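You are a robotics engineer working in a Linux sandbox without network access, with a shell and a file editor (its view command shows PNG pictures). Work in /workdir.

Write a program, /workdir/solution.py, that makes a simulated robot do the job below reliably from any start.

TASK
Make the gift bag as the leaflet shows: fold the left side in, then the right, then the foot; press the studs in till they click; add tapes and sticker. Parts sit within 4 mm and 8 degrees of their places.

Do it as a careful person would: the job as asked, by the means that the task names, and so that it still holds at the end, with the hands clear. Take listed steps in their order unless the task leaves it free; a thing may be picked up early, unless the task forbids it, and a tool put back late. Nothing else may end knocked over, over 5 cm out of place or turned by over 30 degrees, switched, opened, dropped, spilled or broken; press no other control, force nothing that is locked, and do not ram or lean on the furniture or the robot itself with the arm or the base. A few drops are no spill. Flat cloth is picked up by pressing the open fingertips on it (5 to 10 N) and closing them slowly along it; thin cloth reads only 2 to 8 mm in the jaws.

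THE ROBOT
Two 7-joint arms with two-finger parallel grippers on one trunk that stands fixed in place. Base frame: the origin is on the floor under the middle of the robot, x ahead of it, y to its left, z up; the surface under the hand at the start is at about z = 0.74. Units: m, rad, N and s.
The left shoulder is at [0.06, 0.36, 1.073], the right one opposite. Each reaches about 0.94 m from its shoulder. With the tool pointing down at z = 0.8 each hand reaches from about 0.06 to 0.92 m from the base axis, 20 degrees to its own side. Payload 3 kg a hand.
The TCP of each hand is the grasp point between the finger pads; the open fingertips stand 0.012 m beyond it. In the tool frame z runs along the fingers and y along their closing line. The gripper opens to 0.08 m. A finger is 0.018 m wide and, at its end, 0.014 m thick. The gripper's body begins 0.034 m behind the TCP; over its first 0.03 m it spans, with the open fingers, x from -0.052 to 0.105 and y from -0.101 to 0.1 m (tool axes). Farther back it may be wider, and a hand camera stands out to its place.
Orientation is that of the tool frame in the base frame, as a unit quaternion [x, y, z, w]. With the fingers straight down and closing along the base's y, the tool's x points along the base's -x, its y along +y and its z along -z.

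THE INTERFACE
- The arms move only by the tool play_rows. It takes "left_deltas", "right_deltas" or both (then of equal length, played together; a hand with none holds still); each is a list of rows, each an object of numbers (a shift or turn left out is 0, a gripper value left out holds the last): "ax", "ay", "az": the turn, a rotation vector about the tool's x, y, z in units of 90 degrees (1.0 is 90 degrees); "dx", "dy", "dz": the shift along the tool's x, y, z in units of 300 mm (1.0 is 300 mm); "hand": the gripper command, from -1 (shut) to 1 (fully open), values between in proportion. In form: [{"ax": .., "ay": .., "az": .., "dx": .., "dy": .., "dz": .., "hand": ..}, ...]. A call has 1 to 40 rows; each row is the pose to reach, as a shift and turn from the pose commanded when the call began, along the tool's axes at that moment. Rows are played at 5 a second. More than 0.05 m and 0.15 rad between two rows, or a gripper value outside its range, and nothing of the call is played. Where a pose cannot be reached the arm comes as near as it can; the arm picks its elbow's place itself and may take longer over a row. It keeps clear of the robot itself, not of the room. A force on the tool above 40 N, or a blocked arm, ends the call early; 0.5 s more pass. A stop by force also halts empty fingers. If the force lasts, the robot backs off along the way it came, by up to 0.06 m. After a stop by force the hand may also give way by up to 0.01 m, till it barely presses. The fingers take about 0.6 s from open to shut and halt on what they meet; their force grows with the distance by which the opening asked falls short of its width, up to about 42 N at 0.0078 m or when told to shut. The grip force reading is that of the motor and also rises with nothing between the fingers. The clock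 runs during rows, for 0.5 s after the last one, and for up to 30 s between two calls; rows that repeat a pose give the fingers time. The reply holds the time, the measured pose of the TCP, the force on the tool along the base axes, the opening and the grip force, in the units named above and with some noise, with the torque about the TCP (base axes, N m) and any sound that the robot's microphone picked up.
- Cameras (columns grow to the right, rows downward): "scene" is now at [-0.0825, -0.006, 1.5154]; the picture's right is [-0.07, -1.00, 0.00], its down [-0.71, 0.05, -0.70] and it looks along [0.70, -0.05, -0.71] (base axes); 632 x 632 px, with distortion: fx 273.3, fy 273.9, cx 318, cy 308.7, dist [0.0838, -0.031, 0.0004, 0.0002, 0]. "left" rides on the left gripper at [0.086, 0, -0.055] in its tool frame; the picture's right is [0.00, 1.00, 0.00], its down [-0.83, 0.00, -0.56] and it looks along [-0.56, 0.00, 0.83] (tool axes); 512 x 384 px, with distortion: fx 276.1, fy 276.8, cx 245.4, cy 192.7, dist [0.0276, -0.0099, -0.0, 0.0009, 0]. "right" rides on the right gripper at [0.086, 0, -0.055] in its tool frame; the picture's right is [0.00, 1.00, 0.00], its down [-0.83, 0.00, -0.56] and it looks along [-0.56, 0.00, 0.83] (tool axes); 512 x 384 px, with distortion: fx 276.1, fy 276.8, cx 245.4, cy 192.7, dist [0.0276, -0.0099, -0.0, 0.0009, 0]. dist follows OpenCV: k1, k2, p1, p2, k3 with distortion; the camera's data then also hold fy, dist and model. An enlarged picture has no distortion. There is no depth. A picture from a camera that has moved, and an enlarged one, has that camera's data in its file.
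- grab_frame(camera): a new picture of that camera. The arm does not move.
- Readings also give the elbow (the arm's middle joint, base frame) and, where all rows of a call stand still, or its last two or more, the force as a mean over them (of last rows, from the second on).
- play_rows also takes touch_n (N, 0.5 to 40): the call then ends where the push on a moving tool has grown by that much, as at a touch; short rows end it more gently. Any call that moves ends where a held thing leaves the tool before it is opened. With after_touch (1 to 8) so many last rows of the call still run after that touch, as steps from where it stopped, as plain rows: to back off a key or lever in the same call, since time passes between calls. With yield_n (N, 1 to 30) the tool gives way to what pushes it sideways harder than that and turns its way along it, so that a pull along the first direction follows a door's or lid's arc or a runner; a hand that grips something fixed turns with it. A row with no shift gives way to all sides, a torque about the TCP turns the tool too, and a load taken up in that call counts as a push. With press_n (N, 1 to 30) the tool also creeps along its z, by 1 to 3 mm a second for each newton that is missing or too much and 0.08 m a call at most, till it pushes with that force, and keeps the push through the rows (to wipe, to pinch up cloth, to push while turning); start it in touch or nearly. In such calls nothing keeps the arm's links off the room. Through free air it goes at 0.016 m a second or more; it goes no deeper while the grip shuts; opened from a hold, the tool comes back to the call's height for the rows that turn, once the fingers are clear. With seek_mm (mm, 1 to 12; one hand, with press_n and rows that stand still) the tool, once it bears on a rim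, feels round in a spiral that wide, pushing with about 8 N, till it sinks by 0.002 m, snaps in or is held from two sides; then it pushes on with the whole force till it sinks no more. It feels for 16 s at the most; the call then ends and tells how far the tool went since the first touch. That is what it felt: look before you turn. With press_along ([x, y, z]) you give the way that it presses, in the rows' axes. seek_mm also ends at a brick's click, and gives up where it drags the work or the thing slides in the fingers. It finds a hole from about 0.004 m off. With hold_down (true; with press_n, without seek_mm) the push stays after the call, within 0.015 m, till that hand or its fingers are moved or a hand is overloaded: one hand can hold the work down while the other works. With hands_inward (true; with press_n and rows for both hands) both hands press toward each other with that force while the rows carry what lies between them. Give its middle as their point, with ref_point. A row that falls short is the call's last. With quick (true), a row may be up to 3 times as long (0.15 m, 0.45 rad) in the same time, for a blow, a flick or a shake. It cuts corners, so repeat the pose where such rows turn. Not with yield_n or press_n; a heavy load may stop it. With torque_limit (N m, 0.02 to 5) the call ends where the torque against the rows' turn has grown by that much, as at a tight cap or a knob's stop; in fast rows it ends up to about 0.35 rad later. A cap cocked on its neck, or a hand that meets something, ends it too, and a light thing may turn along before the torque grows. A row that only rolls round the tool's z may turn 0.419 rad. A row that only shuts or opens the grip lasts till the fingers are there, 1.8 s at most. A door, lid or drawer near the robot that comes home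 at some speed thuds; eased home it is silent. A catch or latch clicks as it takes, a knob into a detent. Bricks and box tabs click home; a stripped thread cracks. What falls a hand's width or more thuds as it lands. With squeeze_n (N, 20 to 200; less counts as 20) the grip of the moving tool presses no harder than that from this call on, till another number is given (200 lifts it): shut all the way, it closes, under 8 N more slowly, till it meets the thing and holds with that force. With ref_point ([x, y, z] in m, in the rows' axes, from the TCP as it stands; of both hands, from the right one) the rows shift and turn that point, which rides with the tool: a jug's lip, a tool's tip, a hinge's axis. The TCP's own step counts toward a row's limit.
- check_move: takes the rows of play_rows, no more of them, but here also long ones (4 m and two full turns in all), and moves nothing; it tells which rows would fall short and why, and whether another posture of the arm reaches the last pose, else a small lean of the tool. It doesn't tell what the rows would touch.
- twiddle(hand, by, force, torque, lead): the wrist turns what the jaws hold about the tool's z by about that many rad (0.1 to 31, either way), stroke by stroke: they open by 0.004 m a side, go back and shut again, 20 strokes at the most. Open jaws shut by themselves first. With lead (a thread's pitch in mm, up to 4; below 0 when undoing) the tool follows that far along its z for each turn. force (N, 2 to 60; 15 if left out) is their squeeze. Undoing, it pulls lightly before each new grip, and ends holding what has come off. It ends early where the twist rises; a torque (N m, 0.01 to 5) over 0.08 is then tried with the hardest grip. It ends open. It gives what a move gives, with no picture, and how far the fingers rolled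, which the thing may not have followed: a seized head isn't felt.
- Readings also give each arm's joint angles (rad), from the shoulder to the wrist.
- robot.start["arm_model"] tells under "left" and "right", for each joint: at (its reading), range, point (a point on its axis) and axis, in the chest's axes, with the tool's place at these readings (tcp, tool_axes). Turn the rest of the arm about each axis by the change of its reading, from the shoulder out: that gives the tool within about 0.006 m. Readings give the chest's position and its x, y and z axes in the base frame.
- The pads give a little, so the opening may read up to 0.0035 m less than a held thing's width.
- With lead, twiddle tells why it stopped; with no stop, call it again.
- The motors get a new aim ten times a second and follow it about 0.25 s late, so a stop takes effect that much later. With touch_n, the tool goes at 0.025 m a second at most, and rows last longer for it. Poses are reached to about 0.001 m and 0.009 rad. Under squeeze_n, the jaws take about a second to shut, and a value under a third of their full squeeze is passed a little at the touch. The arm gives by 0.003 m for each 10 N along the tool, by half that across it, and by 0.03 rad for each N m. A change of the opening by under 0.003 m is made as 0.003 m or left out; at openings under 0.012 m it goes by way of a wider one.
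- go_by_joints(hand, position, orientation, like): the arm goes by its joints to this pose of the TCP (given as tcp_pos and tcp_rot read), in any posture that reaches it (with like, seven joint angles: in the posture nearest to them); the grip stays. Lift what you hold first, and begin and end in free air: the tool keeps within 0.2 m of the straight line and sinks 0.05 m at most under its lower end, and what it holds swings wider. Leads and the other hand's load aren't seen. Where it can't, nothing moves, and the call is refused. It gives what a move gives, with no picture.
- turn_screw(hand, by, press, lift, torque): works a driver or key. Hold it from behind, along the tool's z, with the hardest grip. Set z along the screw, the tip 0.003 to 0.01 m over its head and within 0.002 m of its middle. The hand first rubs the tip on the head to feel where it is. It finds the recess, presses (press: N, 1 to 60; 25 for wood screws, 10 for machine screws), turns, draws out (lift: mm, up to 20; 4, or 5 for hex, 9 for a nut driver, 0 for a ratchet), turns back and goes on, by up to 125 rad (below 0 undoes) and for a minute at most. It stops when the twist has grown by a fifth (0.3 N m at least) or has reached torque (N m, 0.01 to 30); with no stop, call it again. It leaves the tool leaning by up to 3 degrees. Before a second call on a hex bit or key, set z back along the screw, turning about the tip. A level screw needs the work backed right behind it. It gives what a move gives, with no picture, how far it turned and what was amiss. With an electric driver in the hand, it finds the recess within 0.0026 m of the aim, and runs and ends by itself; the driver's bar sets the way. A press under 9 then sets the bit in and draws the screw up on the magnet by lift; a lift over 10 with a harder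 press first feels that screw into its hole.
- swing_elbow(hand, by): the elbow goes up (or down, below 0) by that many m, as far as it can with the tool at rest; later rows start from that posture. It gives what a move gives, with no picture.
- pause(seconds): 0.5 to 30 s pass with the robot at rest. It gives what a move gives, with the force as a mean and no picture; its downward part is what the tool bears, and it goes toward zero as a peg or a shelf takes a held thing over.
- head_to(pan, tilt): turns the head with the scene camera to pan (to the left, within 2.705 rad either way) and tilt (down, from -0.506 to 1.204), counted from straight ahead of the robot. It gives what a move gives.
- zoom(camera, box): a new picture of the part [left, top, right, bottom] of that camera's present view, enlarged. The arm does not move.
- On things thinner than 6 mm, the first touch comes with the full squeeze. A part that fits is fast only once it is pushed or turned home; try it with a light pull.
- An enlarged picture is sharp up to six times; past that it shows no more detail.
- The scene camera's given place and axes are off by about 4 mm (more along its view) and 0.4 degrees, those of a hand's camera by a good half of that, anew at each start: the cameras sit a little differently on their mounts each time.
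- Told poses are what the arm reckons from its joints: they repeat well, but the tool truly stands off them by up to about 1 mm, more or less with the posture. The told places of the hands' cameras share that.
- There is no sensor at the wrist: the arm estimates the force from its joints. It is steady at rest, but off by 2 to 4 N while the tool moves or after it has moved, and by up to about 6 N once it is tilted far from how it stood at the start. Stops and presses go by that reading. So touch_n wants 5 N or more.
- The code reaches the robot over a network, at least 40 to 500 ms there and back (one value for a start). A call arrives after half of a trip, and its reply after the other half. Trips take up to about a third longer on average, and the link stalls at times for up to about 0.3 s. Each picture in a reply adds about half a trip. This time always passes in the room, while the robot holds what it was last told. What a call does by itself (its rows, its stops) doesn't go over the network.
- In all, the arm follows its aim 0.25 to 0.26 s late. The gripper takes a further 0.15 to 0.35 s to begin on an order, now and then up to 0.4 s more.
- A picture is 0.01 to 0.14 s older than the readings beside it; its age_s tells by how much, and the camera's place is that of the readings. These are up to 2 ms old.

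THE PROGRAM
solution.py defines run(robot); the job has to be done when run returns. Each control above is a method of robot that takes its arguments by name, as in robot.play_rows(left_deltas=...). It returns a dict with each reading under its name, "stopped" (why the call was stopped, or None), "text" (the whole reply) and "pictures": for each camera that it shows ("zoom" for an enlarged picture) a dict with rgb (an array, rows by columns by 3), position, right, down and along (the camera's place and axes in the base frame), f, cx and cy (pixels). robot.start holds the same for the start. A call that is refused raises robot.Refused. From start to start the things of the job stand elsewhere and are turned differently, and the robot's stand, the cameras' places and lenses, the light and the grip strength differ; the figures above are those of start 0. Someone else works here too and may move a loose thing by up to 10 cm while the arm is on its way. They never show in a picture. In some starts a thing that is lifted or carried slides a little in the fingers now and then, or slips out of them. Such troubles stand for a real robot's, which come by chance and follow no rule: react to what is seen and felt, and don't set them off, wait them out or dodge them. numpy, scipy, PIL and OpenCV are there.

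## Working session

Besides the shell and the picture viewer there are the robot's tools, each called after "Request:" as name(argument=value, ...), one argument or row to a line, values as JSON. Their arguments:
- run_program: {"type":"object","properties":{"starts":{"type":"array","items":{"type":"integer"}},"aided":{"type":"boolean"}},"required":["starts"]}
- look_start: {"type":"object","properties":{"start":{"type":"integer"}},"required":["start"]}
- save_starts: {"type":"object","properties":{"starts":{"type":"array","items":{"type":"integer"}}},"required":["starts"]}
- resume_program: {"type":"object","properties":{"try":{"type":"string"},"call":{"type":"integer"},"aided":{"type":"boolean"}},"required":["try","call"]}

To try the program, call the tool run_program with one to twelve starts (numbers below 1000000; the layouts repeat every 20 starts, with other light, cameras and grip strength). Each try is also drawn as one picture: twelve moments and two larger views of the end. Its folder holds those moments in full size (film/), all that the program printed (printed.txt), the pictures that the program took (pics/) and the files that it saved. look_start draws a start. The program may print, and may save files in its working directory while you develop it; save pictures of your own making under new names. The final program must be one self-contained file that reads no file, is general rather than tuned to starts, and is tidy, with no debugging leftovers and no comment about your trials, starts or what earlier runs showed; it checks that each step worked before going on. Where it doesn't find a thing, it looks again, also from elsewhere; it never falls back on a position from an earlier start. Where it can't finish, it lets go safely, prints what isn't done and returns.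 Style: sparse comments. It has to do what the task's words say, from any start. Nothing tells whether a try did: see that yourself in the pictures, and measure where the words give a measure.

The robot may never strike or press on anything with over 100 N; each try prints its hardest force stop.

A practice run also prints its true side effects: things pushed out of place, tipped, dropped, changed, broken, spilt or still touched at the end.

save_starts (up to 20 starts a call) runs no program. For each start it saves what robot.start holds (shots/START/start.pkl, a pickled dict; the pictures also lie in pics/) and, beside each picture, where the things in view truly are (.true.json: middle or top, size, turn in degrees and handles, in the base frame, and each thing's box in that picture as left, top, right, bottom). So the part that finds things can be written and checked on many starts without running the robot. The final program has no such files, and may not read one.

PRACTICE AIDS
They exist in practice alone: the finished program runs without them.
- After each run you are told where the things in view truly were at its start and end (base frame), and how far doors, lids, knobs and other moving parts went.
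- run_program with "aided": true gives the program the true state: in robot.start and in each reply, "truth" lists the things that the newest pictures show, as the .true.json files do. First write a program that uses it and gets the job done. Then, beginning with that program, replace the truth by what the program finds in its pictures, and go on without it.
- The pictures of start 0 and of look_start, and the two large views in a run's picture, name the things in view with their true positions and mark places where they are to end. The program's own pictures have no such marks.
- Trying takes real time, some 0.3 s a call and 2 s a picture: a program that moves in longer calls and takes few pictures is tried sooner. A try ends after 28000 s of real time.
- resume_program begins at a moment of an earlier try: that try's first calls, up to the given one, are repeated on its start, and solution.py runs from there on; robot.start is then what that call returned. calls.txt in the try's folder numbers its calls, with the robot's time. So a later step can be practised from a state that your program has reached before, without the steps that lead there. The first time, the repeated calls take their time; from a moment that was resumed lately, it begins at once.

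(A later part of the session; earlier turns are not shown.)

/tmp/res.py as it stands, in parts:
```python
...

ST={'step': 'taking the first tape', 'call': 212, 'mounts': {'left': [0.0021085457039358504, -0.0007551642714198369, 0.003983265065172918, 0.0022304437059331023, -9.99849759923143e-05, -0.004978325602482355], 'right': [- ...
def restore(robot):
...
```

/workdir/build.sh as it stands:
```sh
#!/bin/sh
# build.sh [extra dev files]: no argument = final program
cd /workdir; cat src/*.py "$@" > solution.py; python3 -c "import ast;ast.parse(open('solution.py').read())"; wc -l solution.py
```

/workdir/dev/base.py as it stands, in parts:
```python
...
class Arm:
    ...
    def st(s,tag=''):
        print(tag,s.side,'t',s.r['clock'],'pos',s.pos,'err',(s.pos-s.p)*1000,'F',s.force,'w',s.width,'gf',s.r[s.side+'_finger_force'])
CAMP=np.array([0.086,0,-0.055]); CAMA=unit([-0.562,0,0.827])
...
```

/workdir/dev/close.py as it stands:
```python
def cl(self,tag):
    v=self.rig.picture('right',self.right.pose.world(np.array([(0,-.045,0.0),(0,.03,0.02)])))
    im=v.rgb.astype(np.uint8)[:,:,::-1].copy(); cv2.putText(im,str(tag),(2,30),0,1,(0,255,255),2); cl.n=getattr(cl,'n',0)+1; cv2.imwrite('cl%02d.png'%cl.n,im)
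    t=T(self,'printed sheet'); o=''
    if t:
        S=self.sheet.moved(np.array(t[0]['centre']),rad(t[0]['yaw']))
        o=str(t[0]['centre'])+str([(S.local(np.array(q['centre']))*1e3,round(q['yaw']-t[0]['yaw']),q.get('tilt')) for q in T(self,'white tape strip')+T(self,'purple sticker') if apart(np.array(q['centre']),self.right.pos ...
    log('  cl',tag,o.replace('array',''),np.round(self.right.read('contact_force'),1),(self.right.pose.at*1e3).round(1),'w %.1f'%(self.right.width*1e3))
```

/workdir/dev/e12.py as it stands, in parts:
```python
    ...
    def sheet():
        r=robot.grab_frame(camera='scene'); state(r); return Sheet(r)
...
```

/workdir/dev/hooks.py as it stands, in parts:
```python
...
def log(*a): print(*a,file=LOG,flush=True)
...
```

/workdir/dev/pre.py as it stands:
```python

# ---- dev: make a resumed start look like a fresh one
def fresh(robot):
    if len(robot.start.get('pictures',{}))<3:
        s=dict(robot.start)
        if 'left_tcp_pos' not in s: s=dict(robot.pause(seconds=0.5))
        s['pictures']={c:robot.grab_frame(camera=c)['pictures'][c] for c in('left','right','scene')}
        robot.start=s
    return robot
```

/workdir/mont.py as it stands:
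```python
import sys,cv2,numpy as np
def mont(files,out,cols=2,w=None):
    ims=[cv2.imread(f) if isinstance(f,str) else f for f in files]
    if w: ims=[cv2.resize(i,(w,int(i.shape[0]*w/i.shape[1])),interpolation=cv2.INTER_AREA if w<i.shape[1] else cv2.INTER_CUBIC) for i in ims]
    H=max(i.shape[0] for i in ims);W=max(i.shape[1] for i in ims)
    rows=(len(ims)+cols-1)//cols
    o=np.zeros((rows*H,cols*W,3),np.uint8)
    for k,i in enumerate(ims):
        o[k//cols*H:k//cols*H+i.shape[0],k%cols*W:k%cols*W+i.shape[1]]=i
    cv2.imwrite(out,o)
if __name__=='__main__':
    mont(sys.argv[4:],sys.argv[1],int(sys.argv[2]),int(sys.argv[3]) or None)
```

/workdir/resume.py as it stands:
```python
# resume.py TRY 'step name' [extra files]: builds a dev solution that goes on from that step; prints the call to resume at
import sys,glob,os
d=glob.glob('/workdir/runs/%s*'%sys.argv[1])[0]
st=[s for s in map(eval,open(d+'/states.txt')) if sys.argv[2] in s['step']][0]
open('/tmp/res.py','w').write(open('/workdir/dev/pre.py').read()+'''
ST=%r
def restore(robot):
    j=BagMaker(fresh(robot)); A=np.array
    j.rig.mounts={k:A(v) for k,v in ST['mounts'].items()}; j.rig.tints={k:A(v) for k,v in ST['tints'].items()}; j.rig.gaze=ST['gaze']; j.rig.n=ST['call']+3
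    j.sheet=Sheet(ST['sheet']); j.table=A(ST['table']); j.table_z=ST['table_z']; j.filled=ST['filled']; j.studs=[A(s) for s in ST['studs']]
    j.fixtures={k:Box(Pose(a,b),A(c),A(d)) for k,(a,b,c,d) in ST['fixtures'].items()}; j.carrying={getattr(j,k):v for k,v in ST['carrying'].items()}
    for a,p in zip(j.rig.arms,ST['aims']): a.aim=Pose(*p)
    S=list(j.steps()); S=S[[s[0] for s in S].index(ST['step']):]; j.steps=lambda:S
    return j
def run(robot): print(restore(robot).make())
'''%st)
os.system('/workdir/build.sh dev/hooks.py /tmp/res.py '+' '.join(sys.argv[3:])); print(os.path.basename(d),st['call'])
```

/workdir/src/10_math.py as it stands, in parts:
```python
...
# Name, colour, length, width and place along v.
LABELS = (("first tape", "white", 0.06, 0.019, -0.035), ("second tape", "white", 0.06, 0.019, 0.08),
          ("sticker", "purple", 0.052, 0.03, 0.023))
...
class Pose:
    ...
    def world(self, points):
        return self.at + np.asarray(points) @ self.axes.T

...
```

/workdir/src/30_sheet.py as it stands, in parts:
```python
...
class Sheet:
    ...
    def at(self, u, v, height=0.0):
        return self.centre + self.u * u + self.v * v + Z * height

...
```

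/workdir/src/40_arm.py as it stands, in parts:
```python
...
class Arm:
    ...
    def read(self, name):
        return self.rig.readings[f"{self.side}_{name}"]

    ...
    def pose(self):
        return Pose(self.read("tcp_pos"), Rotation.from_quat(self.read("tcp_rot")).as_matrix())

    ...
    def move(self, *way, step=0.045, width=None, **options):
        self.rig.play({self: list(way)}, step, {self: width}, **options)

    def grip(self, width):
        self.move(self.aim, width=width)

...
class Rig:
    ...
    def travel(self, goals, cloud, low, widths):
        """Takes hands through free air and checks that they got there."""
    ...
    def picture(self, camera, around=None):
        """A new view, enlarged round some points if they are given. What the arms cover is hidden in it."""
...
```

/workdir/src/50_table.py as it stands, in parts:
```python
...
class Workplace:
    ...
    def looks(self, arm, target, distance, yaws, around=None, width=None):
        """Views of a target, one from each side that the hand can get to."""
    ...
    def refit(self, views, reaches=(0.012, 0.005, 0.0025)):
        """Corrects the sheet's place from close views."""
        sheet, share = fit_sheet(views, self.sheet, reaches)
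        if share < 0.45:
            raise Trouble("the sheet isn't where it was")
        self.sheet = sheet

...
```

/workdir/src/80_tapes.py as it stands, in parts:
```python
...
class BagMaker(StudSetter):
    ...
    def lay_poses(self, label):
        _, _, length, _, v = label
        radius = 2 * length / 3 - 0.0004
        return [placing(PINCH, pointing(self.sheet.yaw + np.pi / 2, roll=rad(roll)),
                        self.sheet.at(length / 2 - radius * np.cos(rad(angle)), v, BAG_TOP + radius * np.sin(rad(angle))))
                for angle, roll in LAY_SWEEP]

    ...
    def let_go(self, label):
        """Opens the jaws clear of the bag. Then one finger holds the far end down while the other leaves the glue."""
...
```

View /tmp/a.png

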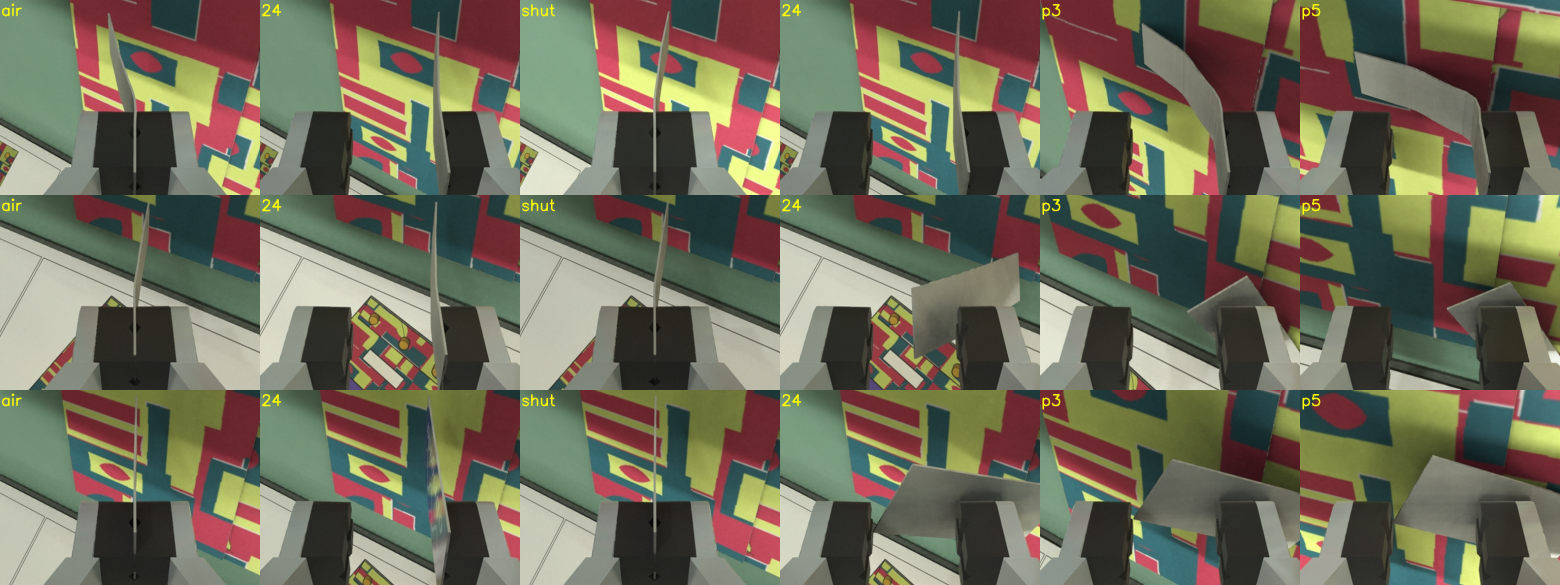

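```bash
cd /workdir; cat > /tmp/x.py <<'E'
LV={'first tape':0.0003,'second tape':0.0006,'sticker':0.001}
_ps=BagMaker.pinch_steps
def ps(label,pose):
    s=_ps(label,pose); s[-1]=(s[-1][0],LV[label[0]]); return s
BagMaker.pinch_steps=staticmethod(ps)
def lay(self,label):
    arm=self.right
    self.refit(list(self.looks(arm, self.sheet.at(0, -0.01), 0.26, [0.0])))
    poses = self.lay_poses(label)
    self.travel(arm, poses[0] + Z * 0.02, low=0.11)
    cl(self,'air'); log('grip',arm.width,arm.read('finger_force'))
    for k in range(7):
        arm.grip(0.016); cl(self,k)
        arm.grip(LV[label[0]]); log('grip',arm.width,arm.read('finger_force'))
    arm.move(*poses[:6],step=0.004)
    del self.carrying[arm]
    self.let_go(label)
BagMaker.lay=lay
def lab_true(*a): pass
BagMaker.smooth=lambda s,l:None
def cl(self,tag):
    v=self.rig.picture('right',self.right.pose.world(np.array([(0,-.02,0.05),(0,.02,-0.012),(0.015,.02,0.05)])))
    im=v.rgb.astype(np.uint8)[:,100:412,::-1].copy(); cv2.putText(im,str(tag),(2,30),0,1,(0,255,255),2); cl.n=getattr(cl,'n',0)+1; cv2.imwrite('cl%02d.png'%cl.n,im)
E
python3 resume.py 037_start46 'taking the first tape' /tmp/x.py
```

```text
1682 solution.py
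037_start46 212
```

Request:
resume_program(
  try="037_start46",
  call=212,
  aided=true,
)

```text
start 46: the program ran to its end; ended at 519 s after 141 calls; force stops 0; side effects: none; picture: runs/058_start46/film.png
truly, at the start (base frame, m): printed sheet middle [0.457, -0.036, 0.74], turned -64.0 degrees; white tape strip middle [0.488, -0.333, 0.785], turned -124.0 degrees; white tape strip middle [0.538, -0.367, 0.785], turned -124.0 degrees; purple sticker middle [0.592, -0.402, 0.786], turned -124.0 degrees; gold press stud middle [0.417, 0.187, 0.747], turned -106.0 degrees; gold press stud middle [0.593, 0.283, 0.747], turned -99.0 degrees; gold press stud middle [0.425, -0.043, 0.748], turned -37.0 degrees; leaflet middle [0.73, -0.039, 0.873], turned -89.0 degrees; printed sheet right flap middle [0.512, -0.147, 0.756], turned to 19.7 degrees (shut 180.0, open 0.0); tape strip holder middle [0.531, -0.386, 0.762], turned -124.0 degrees; stud holder middle [0.468, 0.24, 0.748], turned -90.0 degrees; printed sheet left flap middle [0.404, 0.075, 0.756], turned to 19.7 degrees (shut 180.0, open 0.0); printed sheet foot flap middle [0.342, -0.092, 0.751], turned to 32.0 degrees (shut 180.0, open 0.0)
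truly, at the end (base frame, m): printed sheet middle [0.494, -0.005, 0.74], turned -88.0 degrees; white tape strip middle [0.574, -0.001, 0.744], turned -88.0 degrees; white tape strip middle [0.46, -0.006, 0.744], turned -87.0 degrees; purple sticker middle [0.515, -0.005, 0.744], turned -107.0 degrees; gold press stud middle [0.403, 0.046, 0.749], turned -14.0 degrees; gold press stud middle [0.407, -0.064, 0.749], turned -96.0 degrees; gold press stud middle [0.405, -0.009, 0.749], turned -35.0 degrees; tape strip holder middle [0.531, -0.386, 0.762], turned -124.0 degrees; stud holder middle [0.468, 0.24, 0.748], turned -90.0 degrees
truly, parts that move: printed sheet right flap turns from 180 (shut) to 0 (open) degrees: 19.7 at the start, 19.7 to 180.3 on the way, 179.9 at the end; printed sheet left flap turns from 180 (shut) to 0 (open) degrees: 19.7 at the start, 19.7 to 180.1 on the way, 179.7 at the end; printed sheet foot flap turns from 180 (shut) to 0 (open) degrees: 32 at the start, 32 to 179.6 on the way, 179.6 at the end
[]
```

```bash
cd /workdir && grep -E 'grip|!' runs/058_start46/log.txt | tr '\n' ';'; python3 mont.py /tmp/a.png 8 150 runs/058_start46/cl*.png
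```

```text
grip 0.0002 36.6;grip 0.0002 36.9;grip 0.0002 37.1;grip 0.0002 37.7;grip 0.0002 37.2;grip 0.0002 37.1;grip 0.0002 37.2;grip 0.0002 37.1;grip 0.0002 38.5;grip 0.0004 37.5;grip 0.0002 36.8;grip 0.0002 36.3;grip 0.0002 37.8;grip 0.0002 37.1;grip 0.0002 37.0;grip 0.0002 37.2;grip 0.0 38.2;grip 0.0 37.8;grip 0.0 37.7;grip 0.0 37.1;grip 0.0 38.0;grip 0.0 38.3;grip 0.0 38.0;grip 0.0 37.5;
```

View /tmp/a.png

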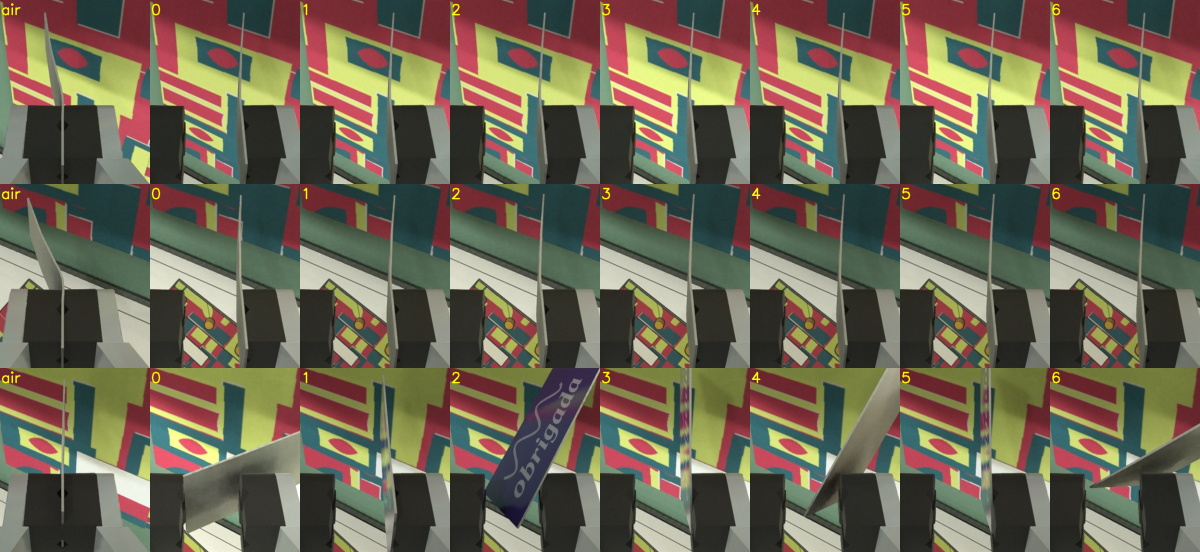

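```bash
cd /workdir && cat src/80_tapes.py && cat build.sh resume.py lg.sh
```

```text
# ---------------------------------------------------------------- the tapes and the sticker

PINCH = (0, 0, 0.0135)
# While a strip is laid, its pinched joint goes round its far end: degrees of the strip and of the hand's roll.
LAY_SWEEP = ((64, 28), (50, 28), (37, 28), (27, 27), (18, 25), (11, 15), (0, -2))
BAG_TOP = 0.0033


class BagMaker(StudSetter):
    def label_on_rack(self, label):
        if "tape holder" not in self.fixtures:
            raise Trouble("the tape holder isn't to be seen")
        rack = self.fixtures["tape holder"].pose
        score, pose = find_label(self.overview, label, rack.world((-0.02, 0, RACK_TOP)), azimuth(rack.axes[:, 0]), 0.08, 0.001)
        if score < 0.15:
            raise Trouble(f"no {label[0]} is on the holder")
        return pose

    @staticmethod
    def pinch_steps(label, pose):
        """Poses and openings in which the lower finger lifts the free end round its joint, without sliding on the glue."""
        tab, axes = label[2] / 3, pointing(azimuth(pose.axes[:, 1]), roll=rad(30))
        pinch = placing(PINCH, axes, pose.world((-tab / 2, 0, 0)))
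        steps = [(pinch + axes[:, 2] * tab * (1 - np.cos(a)), 2 * tab * np.sin(a)) for a in rad([54, 45, 36, 28, 20, 0])]
        return [(steps[0][0], 0.05)] + steps

    def lay_poses(self, label):
        _, _, length, _, v = label
        radius = 2 * length / 3 - 0.0004
        return [placing(PINCH, pointing(self.sheet.yaw + np.pi / 2, roll=rad(roll)),
                        self.sheet.at(length / 2 - radius * np.cos(rad(angle)), v, BAG_TOP + radius * np.sin(rad(angle))))
                for angle, roll in LAY_SWEEP]

    def label_needs(self, label):
        sheet, poses = self.sheet, self.lay_poses(label)
        supports = np.array([sheet.at(u, v) for u in (-0.05, 0.07) for v in (min(label[4], 0.0) - 0.035, 0.09)])
        needs = [[sheet], [(self.right, poses[k], 0.04) for k in (0, 4, 6)], supports]
        if self.right not in self.carrying:
            needs.append(surface(hand_boxes(*self.pinch_steps(label, self.label_on_rack(label))[0]), 0.02) + Z * 0.008)
        return needs

    def peel(self, label):
        """Pinches the free end of a strip and peels it off the holder."""
        self.survey()
        self.make_room(lambda: self.label_needs(label))
        arm, pose = self.right, self.label_on_rack(label)
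        yaw = azimuth(pose.axes[:, 1])
        for view in self.looks(arm, pose.at, 0.2, (yaw, yaw - 1.2), width=0.05):
            score, pose = find_label(view, label, pose.at, yaw - np.pi / 2, 0.02, 0.0004)
            if score > 0.5:
                break
        else:
            raise Trouble(f"the {label[0]} isn't where it was")
        steps = self.pinch_steps(label, pose)
        pinch = steps[-1][0]
        self.travel(arm, pinch + pinch.axes[:, 2] * -0.03, 0.05, 0.12)
        for goal, width in steps:
            arm.move(goal, step=0.01, width=width)
        self.carrying[arm] = label
        arm.move(*[pinch + pose.axes @ (ahead, 0, rise) for ahead, rise in ((0, 0.008), (0.005, 0.02), (0.01, 0.06))], step=0.005)

    def landing_miss(self, label):
        """How far from its place a strip's far end rests on the bag, which it slides on till it lies flat."""
        _, _, length, width, v = label
        sheet, miss = self.sheet, np.zeros(3)
        corner = sheet.at(length / 2, v - width / 2, BAG_TOP)
        view = self.picture("right", corner + 0.04 * np.vstack([X, Y, -X, -Y]))
        end, side = (sheet.v, 0.85 * width, sheet.u), (0.4 * Z - sheet.u, 0.007, -sheet.v)
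        for along, extent, out in (end, side, end, side):
            points = corner + miss + along * np.linspace(0.002, extent, 9)[:, None]
            pixels, normals = view.normals(points, points + 0.001 * along, points - 0.005 * out)
            found, good = view.edges(view.strip, pixels, normals, 0.008 * view.scale(corner))
            if good.sum() > 3:
                miss += out * np.median(((view.meet(view.rays(found), points[:, 2:]) - points) @ out)[good])
        return miss

    def lay(self, label):
        """Sets the hanging end down and lays the rest of the strip after it."""
        arm = self.right
        if arm not in self.carrying:
            return
        self.make_room(lambda: self.label_needs(label))
        self.refit(list(self.looks(arm, self.sheet.at(0, -0.01), 0.26, [0.0])))
        poses = self.lay_poses(label)
        self.travel(arm, poses[0] + Z * 0.02, low=0.11)
        self.confirm_sheet(arm)
        arm.move(*poses[:4], step=0.004)
        shift = np.zeros(3)
        for _ in range(3):
            miss = self.landing_miss(label)
            shift -= miss
            if np.linalg.norm(miss) < 0.001:
                break
            arm.move(poses[3] + shift, step=0.003)
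        arm.move(*[pose + shift for pose in poses[3:-1]], step=0.003)
        arm.press(poses[-1] + shift + Z * -0.001, 12.0)
        arm.move(arm.aim + Z * ((arm.pose.at - arm.aim.at)[2] + 0.002), step=0.002)
        del self.carrying[arm]
        self.let_go(label)

    def let_go(self, label):
        """Opens the jaws clear of the bag. Then one finger holds the far end down while the other leaves the glue."""
        arm, (_, _, length, _, v) = self.right, label
        arm.grip(0.024)
        axes = pointing(self.sheet.yaw + np.pi / 2, roll=rad(-10))
        arm.press(placing((0, -0.026, TIP), axes, self.sheet.at(length / 3 - 0.001, v, BAG_TOP)), 7.0)
        arm.move(arm.aim, arm.aim + axes[:, 1] * 0.014, step=0.002, width=np.linspace(0.028, 0.052, 7))
        arm.move(arm.aim + Z * 0.05, step=0.004)

    def label_error(self, label):
        """A strip's pose on the bag and how far it is from its place (m, rad), or None if it isn't there."""
        for view in self.looks(self.right, self.sheet.at(0, label[4] / 2), 0.26, (0.0, 1.2), width=WIDE):
            sheet, share = find_sheet(view, [self.sheet], 0.06, 0.24)
            place = sheet.at(0, label[4], 0.003)
            score, pose = find_label(view, label, place, sheet.yaw, 0.025, 0.0005)
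            if share > 0.45 and score > 0.4:
                self.sheet = sheet
                return pose, apart(pose.at, place), abs(wrap(azimuth(pose.axes[:, 0]) - sheet.yaw))
        return None

    def smooth(self, label):
        """Checks where a strip lies and presses it down all along."""
        arm, found = self.right, self.label_error(label)
        if found is None:
            raise Trouble(f"the {label[0]} isn't on the bag")
        pose, offset, twist = found
        spots = [placing(Z * TIP, pointing(azimuth(pose.axes[:, 1])), pose.world((part * label[2] / 3, 0, 0))) for part in (1, 0, -1)]
        self.travel(arm, spots[0] + Z * 0.03, 0.0)
        arm.move(*[spot + Z * height for spot in spots for height in (0.008, -0.004, -0.004, -0.004, 0.008)], step=0.004)
        arm.move(arm.aim + Z * 0.05)
        if offset > 0.004 or twist > rad(8):
            self.flaws.append(f"the {label[0]} lies {1000 * offset:.0f} mm and {deg(twist):.0f} degrees off")

    def finish_flap(self, flap):
        for _ in range(3):
            if self.is_folded(flap):
                return
            if flap == LEFT_FLAP and self.sheet.angles[flap] < 1.0:
                self.square_up()
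            self.fold(flap)
        if not self.is_folded(flap):
            raise Trouble("the flap springs back")

    def recover(self):
        """Lets go safely and gets both hands clear."""
        for arm in self.rig.arms:
            if arm.aim.at[2] < self.table_z + 0.08:
                arm.move(arm.aim + Z * 0.02, arm.aim + Z * 0.05, step=0.01)
        if self.holds_stud():
            self.set_aside()
        self.survey()

    def attempt(self, name, step, *arguments):
        for _ in range(5):
            try:
                return step(*arguments) or True
            except Trouble as trouble:
                print(f"{name}: {trouble}")
            try:
                self.recover()
            except Trouble as trouble:
                print(f"getting clear: {trouble}")
        return False

    def steps(self):
        yield "finding the sheet", self.calibrate
        for flap, name in enumerate(FLAP_NAMES):
            yield f"folding the {name}", self.finish_flap, flap
        for k, place in enumerate(STUD_PLACES):
            yield f"setting stud {k + 1}", self.set_stud, place
        for label, (verb, step) in product(LABELS, (("taking", self.peel), ("laying", self.lay), ("smoothing", self.smooth))):
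            yield f"{verb} the {label[0]}", step, label

    def make(self):
        """Does the steps in their order. Gives what isn't done."""
        steps = list(self.steps())
        while steps and self.attempt(*steps[0]):
            steps.pop(0)
        self.attempt("parking", self.park, self.rig.arms)
        return self.flaws + [step[0] for step in steps]


def run(robot):
    undone = BagMaker(robot).make()
    print("Not done: " + "; ".join(undone) if undone else "The gift bag is made.")
#!/bin/sh
# build.sh [extra dev files]: no argument = final program
cd /workdir; cat src/*.py "$@" > solution.py; python3 -c "import ast;ast.parse(open('solution.py').read())"; wc -l solution.py
# resume.py TRY 'step name' [extra files]: builds a dev solution that goes on from that step; prints the call to resume at
import sys,glob,os
d=glob.glob('/workdir/runs/%s*'%sys.argv[1])[0]
st=[s for s in map(eval,open(d+'/states.txt')) if sys.argv[2] in s['step']][0]
open('/tmp/res.py','w').write(open('/workdir/dev/pre.py').read()+'''
ST=%r
def restore(robot):
    j=BagMaker(fresh(robot)); A=np.array
    j.rig.mounts={k:A(v) for k,v in ST['mounts'].items()}; j.rig.tints={k:A(v) for k,v in ST['tints'].items()}; j.rig.gaze=ST['gaze']; j.rig.n=ST['call']+3
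    j.sheet=Sheet(ST['sheet']); j.table=A(ST['table']); j.table_z=ST['table_z']; j.filled=ST['filled']; j.studs=[A(s) for s in ST['studs']]
    j.fixtures={k:Box(Pose(a,b),A(c),A(d)) for k,(a,b,c,d) in ST['fixtures'].items()}; j.carrying={getattr(j,k):v for k,v in ST['carrying'].items()}
    for a,p in zip(j.rig.arms,ST['aims']): a.aim=Pose(*p)
    S=list(j.steps()); S=S[[s[0] for s in S].index(ST['step']):]; j.steps=lambda:S
    return j
def run(robot): print(restore(robot).make())
'''%st)
os.system('/workdir/build.sh dev/hooks.py /tmp/res.py '+' '.join(sys.argv[3:])); print(os.path.basename(d),st['call'])
#!/bin/sh
# lg.sh TRY [pattern to drop]: compact log
grep -v -E "${2:-press |refit}" /workdir/runs/$1*/log.txt | sed -E "s/ true \['', '', ''\]//; s/ +/ /g; s/ fix 3//" | cut -c1-${3:-190}
```

```bash
cd /workdir && cat src/40_arm.py
```

```text
# ---------------------------------------------------------------- the robot

TIP = 0.012
WIDE = 0.08
REST_JOINTS = (0.1, -0.59, -0.38, 2.52, -0.22, 1.18, -0.13)


def pointing(yaw=0.0, pitch=0.0, roll=0.0):
    """Tool axes with the fingers down. At no yaw the camera is on the robot's side; pitch raises it."""
    return turn(Z * yaw) @ np.diag([-1.0, 1.0, -1.0]) @ turn(Y * pitch) @ turn(X * roll)


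def placing(point, axes, target):
    """The pose that brings a point of the tool to a target."""
    return Pose(target - axes @ np.asarray(point, float), axes)


def hand_boxes(pose, width):
    """The fingers (the first four boxes), the body, the camera and the wrist."""
    fingers = [((-half, side * width / 2, near), (half, side * (width / 2 + thick), far)) for side in (-1, 1)
               for half, thick, near, far in ((0.009, 0.014, -0.012, TIP), (0.011, 0.027, -0.034, -0.012))]
    return [Box(pose, low, high) for low, high in fingers + [((-0.033, -0.102, -0.11), (0.033, 0.102, -0.034)),
                                                            ((0.0, -0.035, -0.11), (0.106, 0.035, -0.034)),
                                                            ((-0.06, -0.06, -0.26), (0.06, 0.06, -0.11))]]


def surface(boxes, spacing=0.012):
    return np.vstack([box.points(spacing) for box in boxes])


def between(start, way, step):
    """Poses along straight legs, at most `step` apart."""
    poses = []
    for a, b in zip([start] + way, way):
        twist = a.turn_to(b)
        count = int(max(np.linalg.norm(b.at - a.at) / step, np.linalg.norm(twist) / min(0.14, 20 * step)) + 0.999) or 1
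        poses += [Pose(a.at + (b.at - a.at) * k / count, a.axes @ turn(twist * k / count)) for k in range(1, count + 1)]
    return poses


class Arm:
    def __init__(self, rig, side, sign):
        self.rig, self.side, self.sign = rig, side, sign
        self.shoulder = np.array([0.06, 0.36 * sign, 1.073])
        self.rest = Pose((0.42, 0.48 * sign, 1.1), pointing())
        self.aim = self.pose

    def read(self, name):
        return self.rig.readings[f"{self.side}_{name}"]

    @property
    def pose(self):
        return Pose(self.read("tcp_pos"), Rotation.from_quat(self.read("tcp_rot")).as_matrix())

    @property
    def width(self):
        return self.read("width")

    @property
    def load(self):
        return self.read("contact_force")[2]

    def links(self):
        """Points round the upper arm and round the forearm."""
        ball = 0.085 * np.array([unit(corner) for corner in product((-1, 0, 1), repeat=3)])
        joints = self.shoulder, np.array(self.read("elbow")), self.pose.world(-0.207 * Z)
        return [np.vstack([a + ball, b + ball]) for a, b in zip(joints, joints[1:])]

    def settle(self):
        """Brings the elbow of a resting arm back over its shoulder, out of the head's view."""
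        if np.abs(np.subtract(self.read("joint angles"), REST_JOINTS)).max() > 0.45:
            self.rig.call("go_by_joints", hand=self.side, position=self.rest.at.tolist(),
                          orientation=Rotation.from_matrix(self.rest.axes).as_quat().tolist(), like=list(REST_JOINTS))
            self.aim = self.pose

    def yaw(self, pose):
        """The hand's turn about the vertical, within the range that its wrist has."""
        _, _, z, w = Rotation.from_matrix(pose.axes @ pointing().T).as_quat()
        return wrap(2 * np.arctan2(z, w), -1.22 * self.sign)

    def span(self, pose):
        x, y, z = pose.local(self.shoulder)
        return np.hypot(np.hypot(x, y) - 0.088, z + 0.207)

    def slack(self, pose):
        """How far the wrist is from the limits of its reach; from the near one, also with the hand lifted."""
        return min(0.715 - self.span(pose), self.span(pose) - 0.185, self.span(pose + Z * 0.1) - 0.185)

    def can_turn(self, pose):
        return -3.45 < self.sign * (self.yaw(pose) - azimuth(pose.world(-0.207 * Z) - self.shoulder)) < 1.9

    def row(self, pose, width):
        numbers = np.r_[self.aim.local(pose.at) / 0.3, self.aim.turn_to(pose) / (np.pi / 2)]
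        row = dict(zip(("dx", "dy", "dz", "ax", "ay", "az"), numbers.tolist()))
        return row if width is None else {**row, "hand": float(2 * width / WIDE - 1)}

    def move(self, *way, step=0.045, width=None, **options):
        self.rig.play({self: list(way)}, step, {self: width}, **options)

    def grip(self, width):
        self.move(self.aim, width=width)

    def press(self, touch, force):
        """Comes down to a pose in which the tool just touches, and bears on it with about that force."""
        self.move(touch + Z * 0.005, step=0.012)
        idle, depth = self.load, 0.0
        while self.load - idle < force - 2.0:
            if depth > 0.018:
                raise Trouble("the hand finds nothing to press on")
            depth += max(0.0002 * (force - max(self.load - idle, 0.0)), 0.0008)
            self.move(touch + Z * -depth, step=0.002)

    def route(self, goal, cloud, low):
        """A way to a pose that keeps over the obstacles, and at least at height `low`."""
        start, yaws = self.aim, (self.yaw(self.aim), self.yaw(goal))
        if apart(start.at, goal.at) < 0.02 and np.linalg.norm(start.turn_to(goal)) < 0.1:
            return [goal]

        def room(poses):
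            return min(clearance(hand_boxes(pose, self.width), cloud) for pose in poses)

        wanted = min(0.025, room([start, goal]) - 0.002)
        for top in low + np.array([0.0, 0.05, 0.1, 0.17, 0.27]):
            way = [pose + Z * max(top - pose.at[2], 0.0) for pose in (start, goal)]
            if abs(yaws[1] - yaws[0]) > 2.0:
                middle = Pose((way[0].at + way[1].at) / 2, pointing(np.mean(yaws)))
                way.insert(1, middle)
            if room(between(way[0], way[1:], 0.03)) >= wanted:
                break
        return way + [goal]


class Rig:
    """The robot's calls, with the latest readings and how the cameras sit."""

    def __init__(self, robot):
        self.robot, self.readings, self.clicks = robot, robot.start, 0
        self.arms = self.left, self.right = Arm(self, "left", 1), Arm(self, "right", -1)
        self.mounts = {camera: np.zeros(6) for camera in ("left", "right", "scene")}
        self.tints, self.gaze = {}, None
        self.lenses = {camera: View(robot.start["pictures"][camera], camera, np.zeros(6)) for camera in self.mounts}

    def call(self, name, **arguments):
        try:
            reply = getattr(self.robot, name)(**arguments)
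        except self.robot.Refused as refusal:
            raise Trouble(f"{name} was refused: {refusal}") from None
        if "left_tcp_pos" in reply:
            self.readings = reply
        self.clicks += any(line.startswith("heard") and ("snap" in line or "click" in line) for line in reply["text"].splitlines())
        return reply

    def play(self, ways, step, widths, **options):
        """Moves hands along their ways. A hand's width is one for all rows, or one for each."""
        tracks = {arm: between(arm.aim, way, step) for arm, way in ways.items()}
        length = max(map(len, tracks.values()))
        for first in range(0, length, 40):
            numbers = range(first, min(first + 40, length))
            rows = {f"{arm.side}_deltas": [arm.row(nth(track, k), nth(np.atleast_1d(widths.get(arm)), k)) for k in numbers]
                    for arm, track in tracks.items()}
            stopped = self.call("play_rows", **rows, **options)["stopped"]
            for arm, track in tracks.items():
                arm.aim = arm.pose if stopped else nth(track, numbers[-1])
            if stopped:
                raise Trouble(f"the move stopped ({stopped})")

    def travel(self, goals, cloud, low, widths):
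        """Takes hands through free air and checks that they got there."""
        for limit in (0.0015, 0.004):
            self.play({arm: arm.route(goal, cloud, low) for arm, goal in goals.items()}, 0.045, widths)
            goals = {arm: goal for arm, goal in goals.items()
                     if np.linalg.norm(arm.pose.at - goal.at) + 0.08 * np.linalg.norm(arm.pose.turn_to(goal)) > limit + 0.001}
            if not goals:
                return
            for arm in goals:
                arm.aim = arm.pose
        raise Trouble("a hand doesn't get to its place")

    def turn_head(self, gaze):
        if gaze != self.gaze:
            self.call("head_to", pan=gaze[0], tilt=gaze[1])
            self.gaze, self.lenses["scene"] = gaze, self.picture("scene")

    def picture(self, camera, around=None):
        """A new view, enlarged round some points if they are given. What the arms cover is hidden in it."""
        if around is None:
            picture = self.call("grab_frame", camera=camera)["pictures"][camera]
        else:
            lens = self.lenses[camera]
            if camera != "scene":
                around = lens.told.world(CAMERA.local(getattr(self, camera).pose.local(around)))
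            pixels, size = lens.project(around), np.array(lens.hidden.shape[::-1])
            half = size * np.clip(np.max(np.ptp(pixels, axis=0) / size), 0.17, 0.99) / 2
            middle = np.clip((pixels.min(0) + pixels.max(0)) / 2, half, size - half)
            picture = self.call("zoom", camera=camera, box=np.r_[middle - half, middle + half].astype(int).tolist())["pictures"]["zoom"]
        view = View(picture, camera, self.mounts[camera], self.tints.get(camera))
        self.tints.setdefault(camera, view.tint)
        boxes = [box for arm in self.arms for box in hand_boxes(arm.pose, arm.width)[:4 if arm.side == camera else None]]
        links = [link for arm in self.arms if arm.side != camera for link in arm.links()]
        view.hidden = view.cover([box.points(0.04) for box in boxes] + links, 4)
        return view
```

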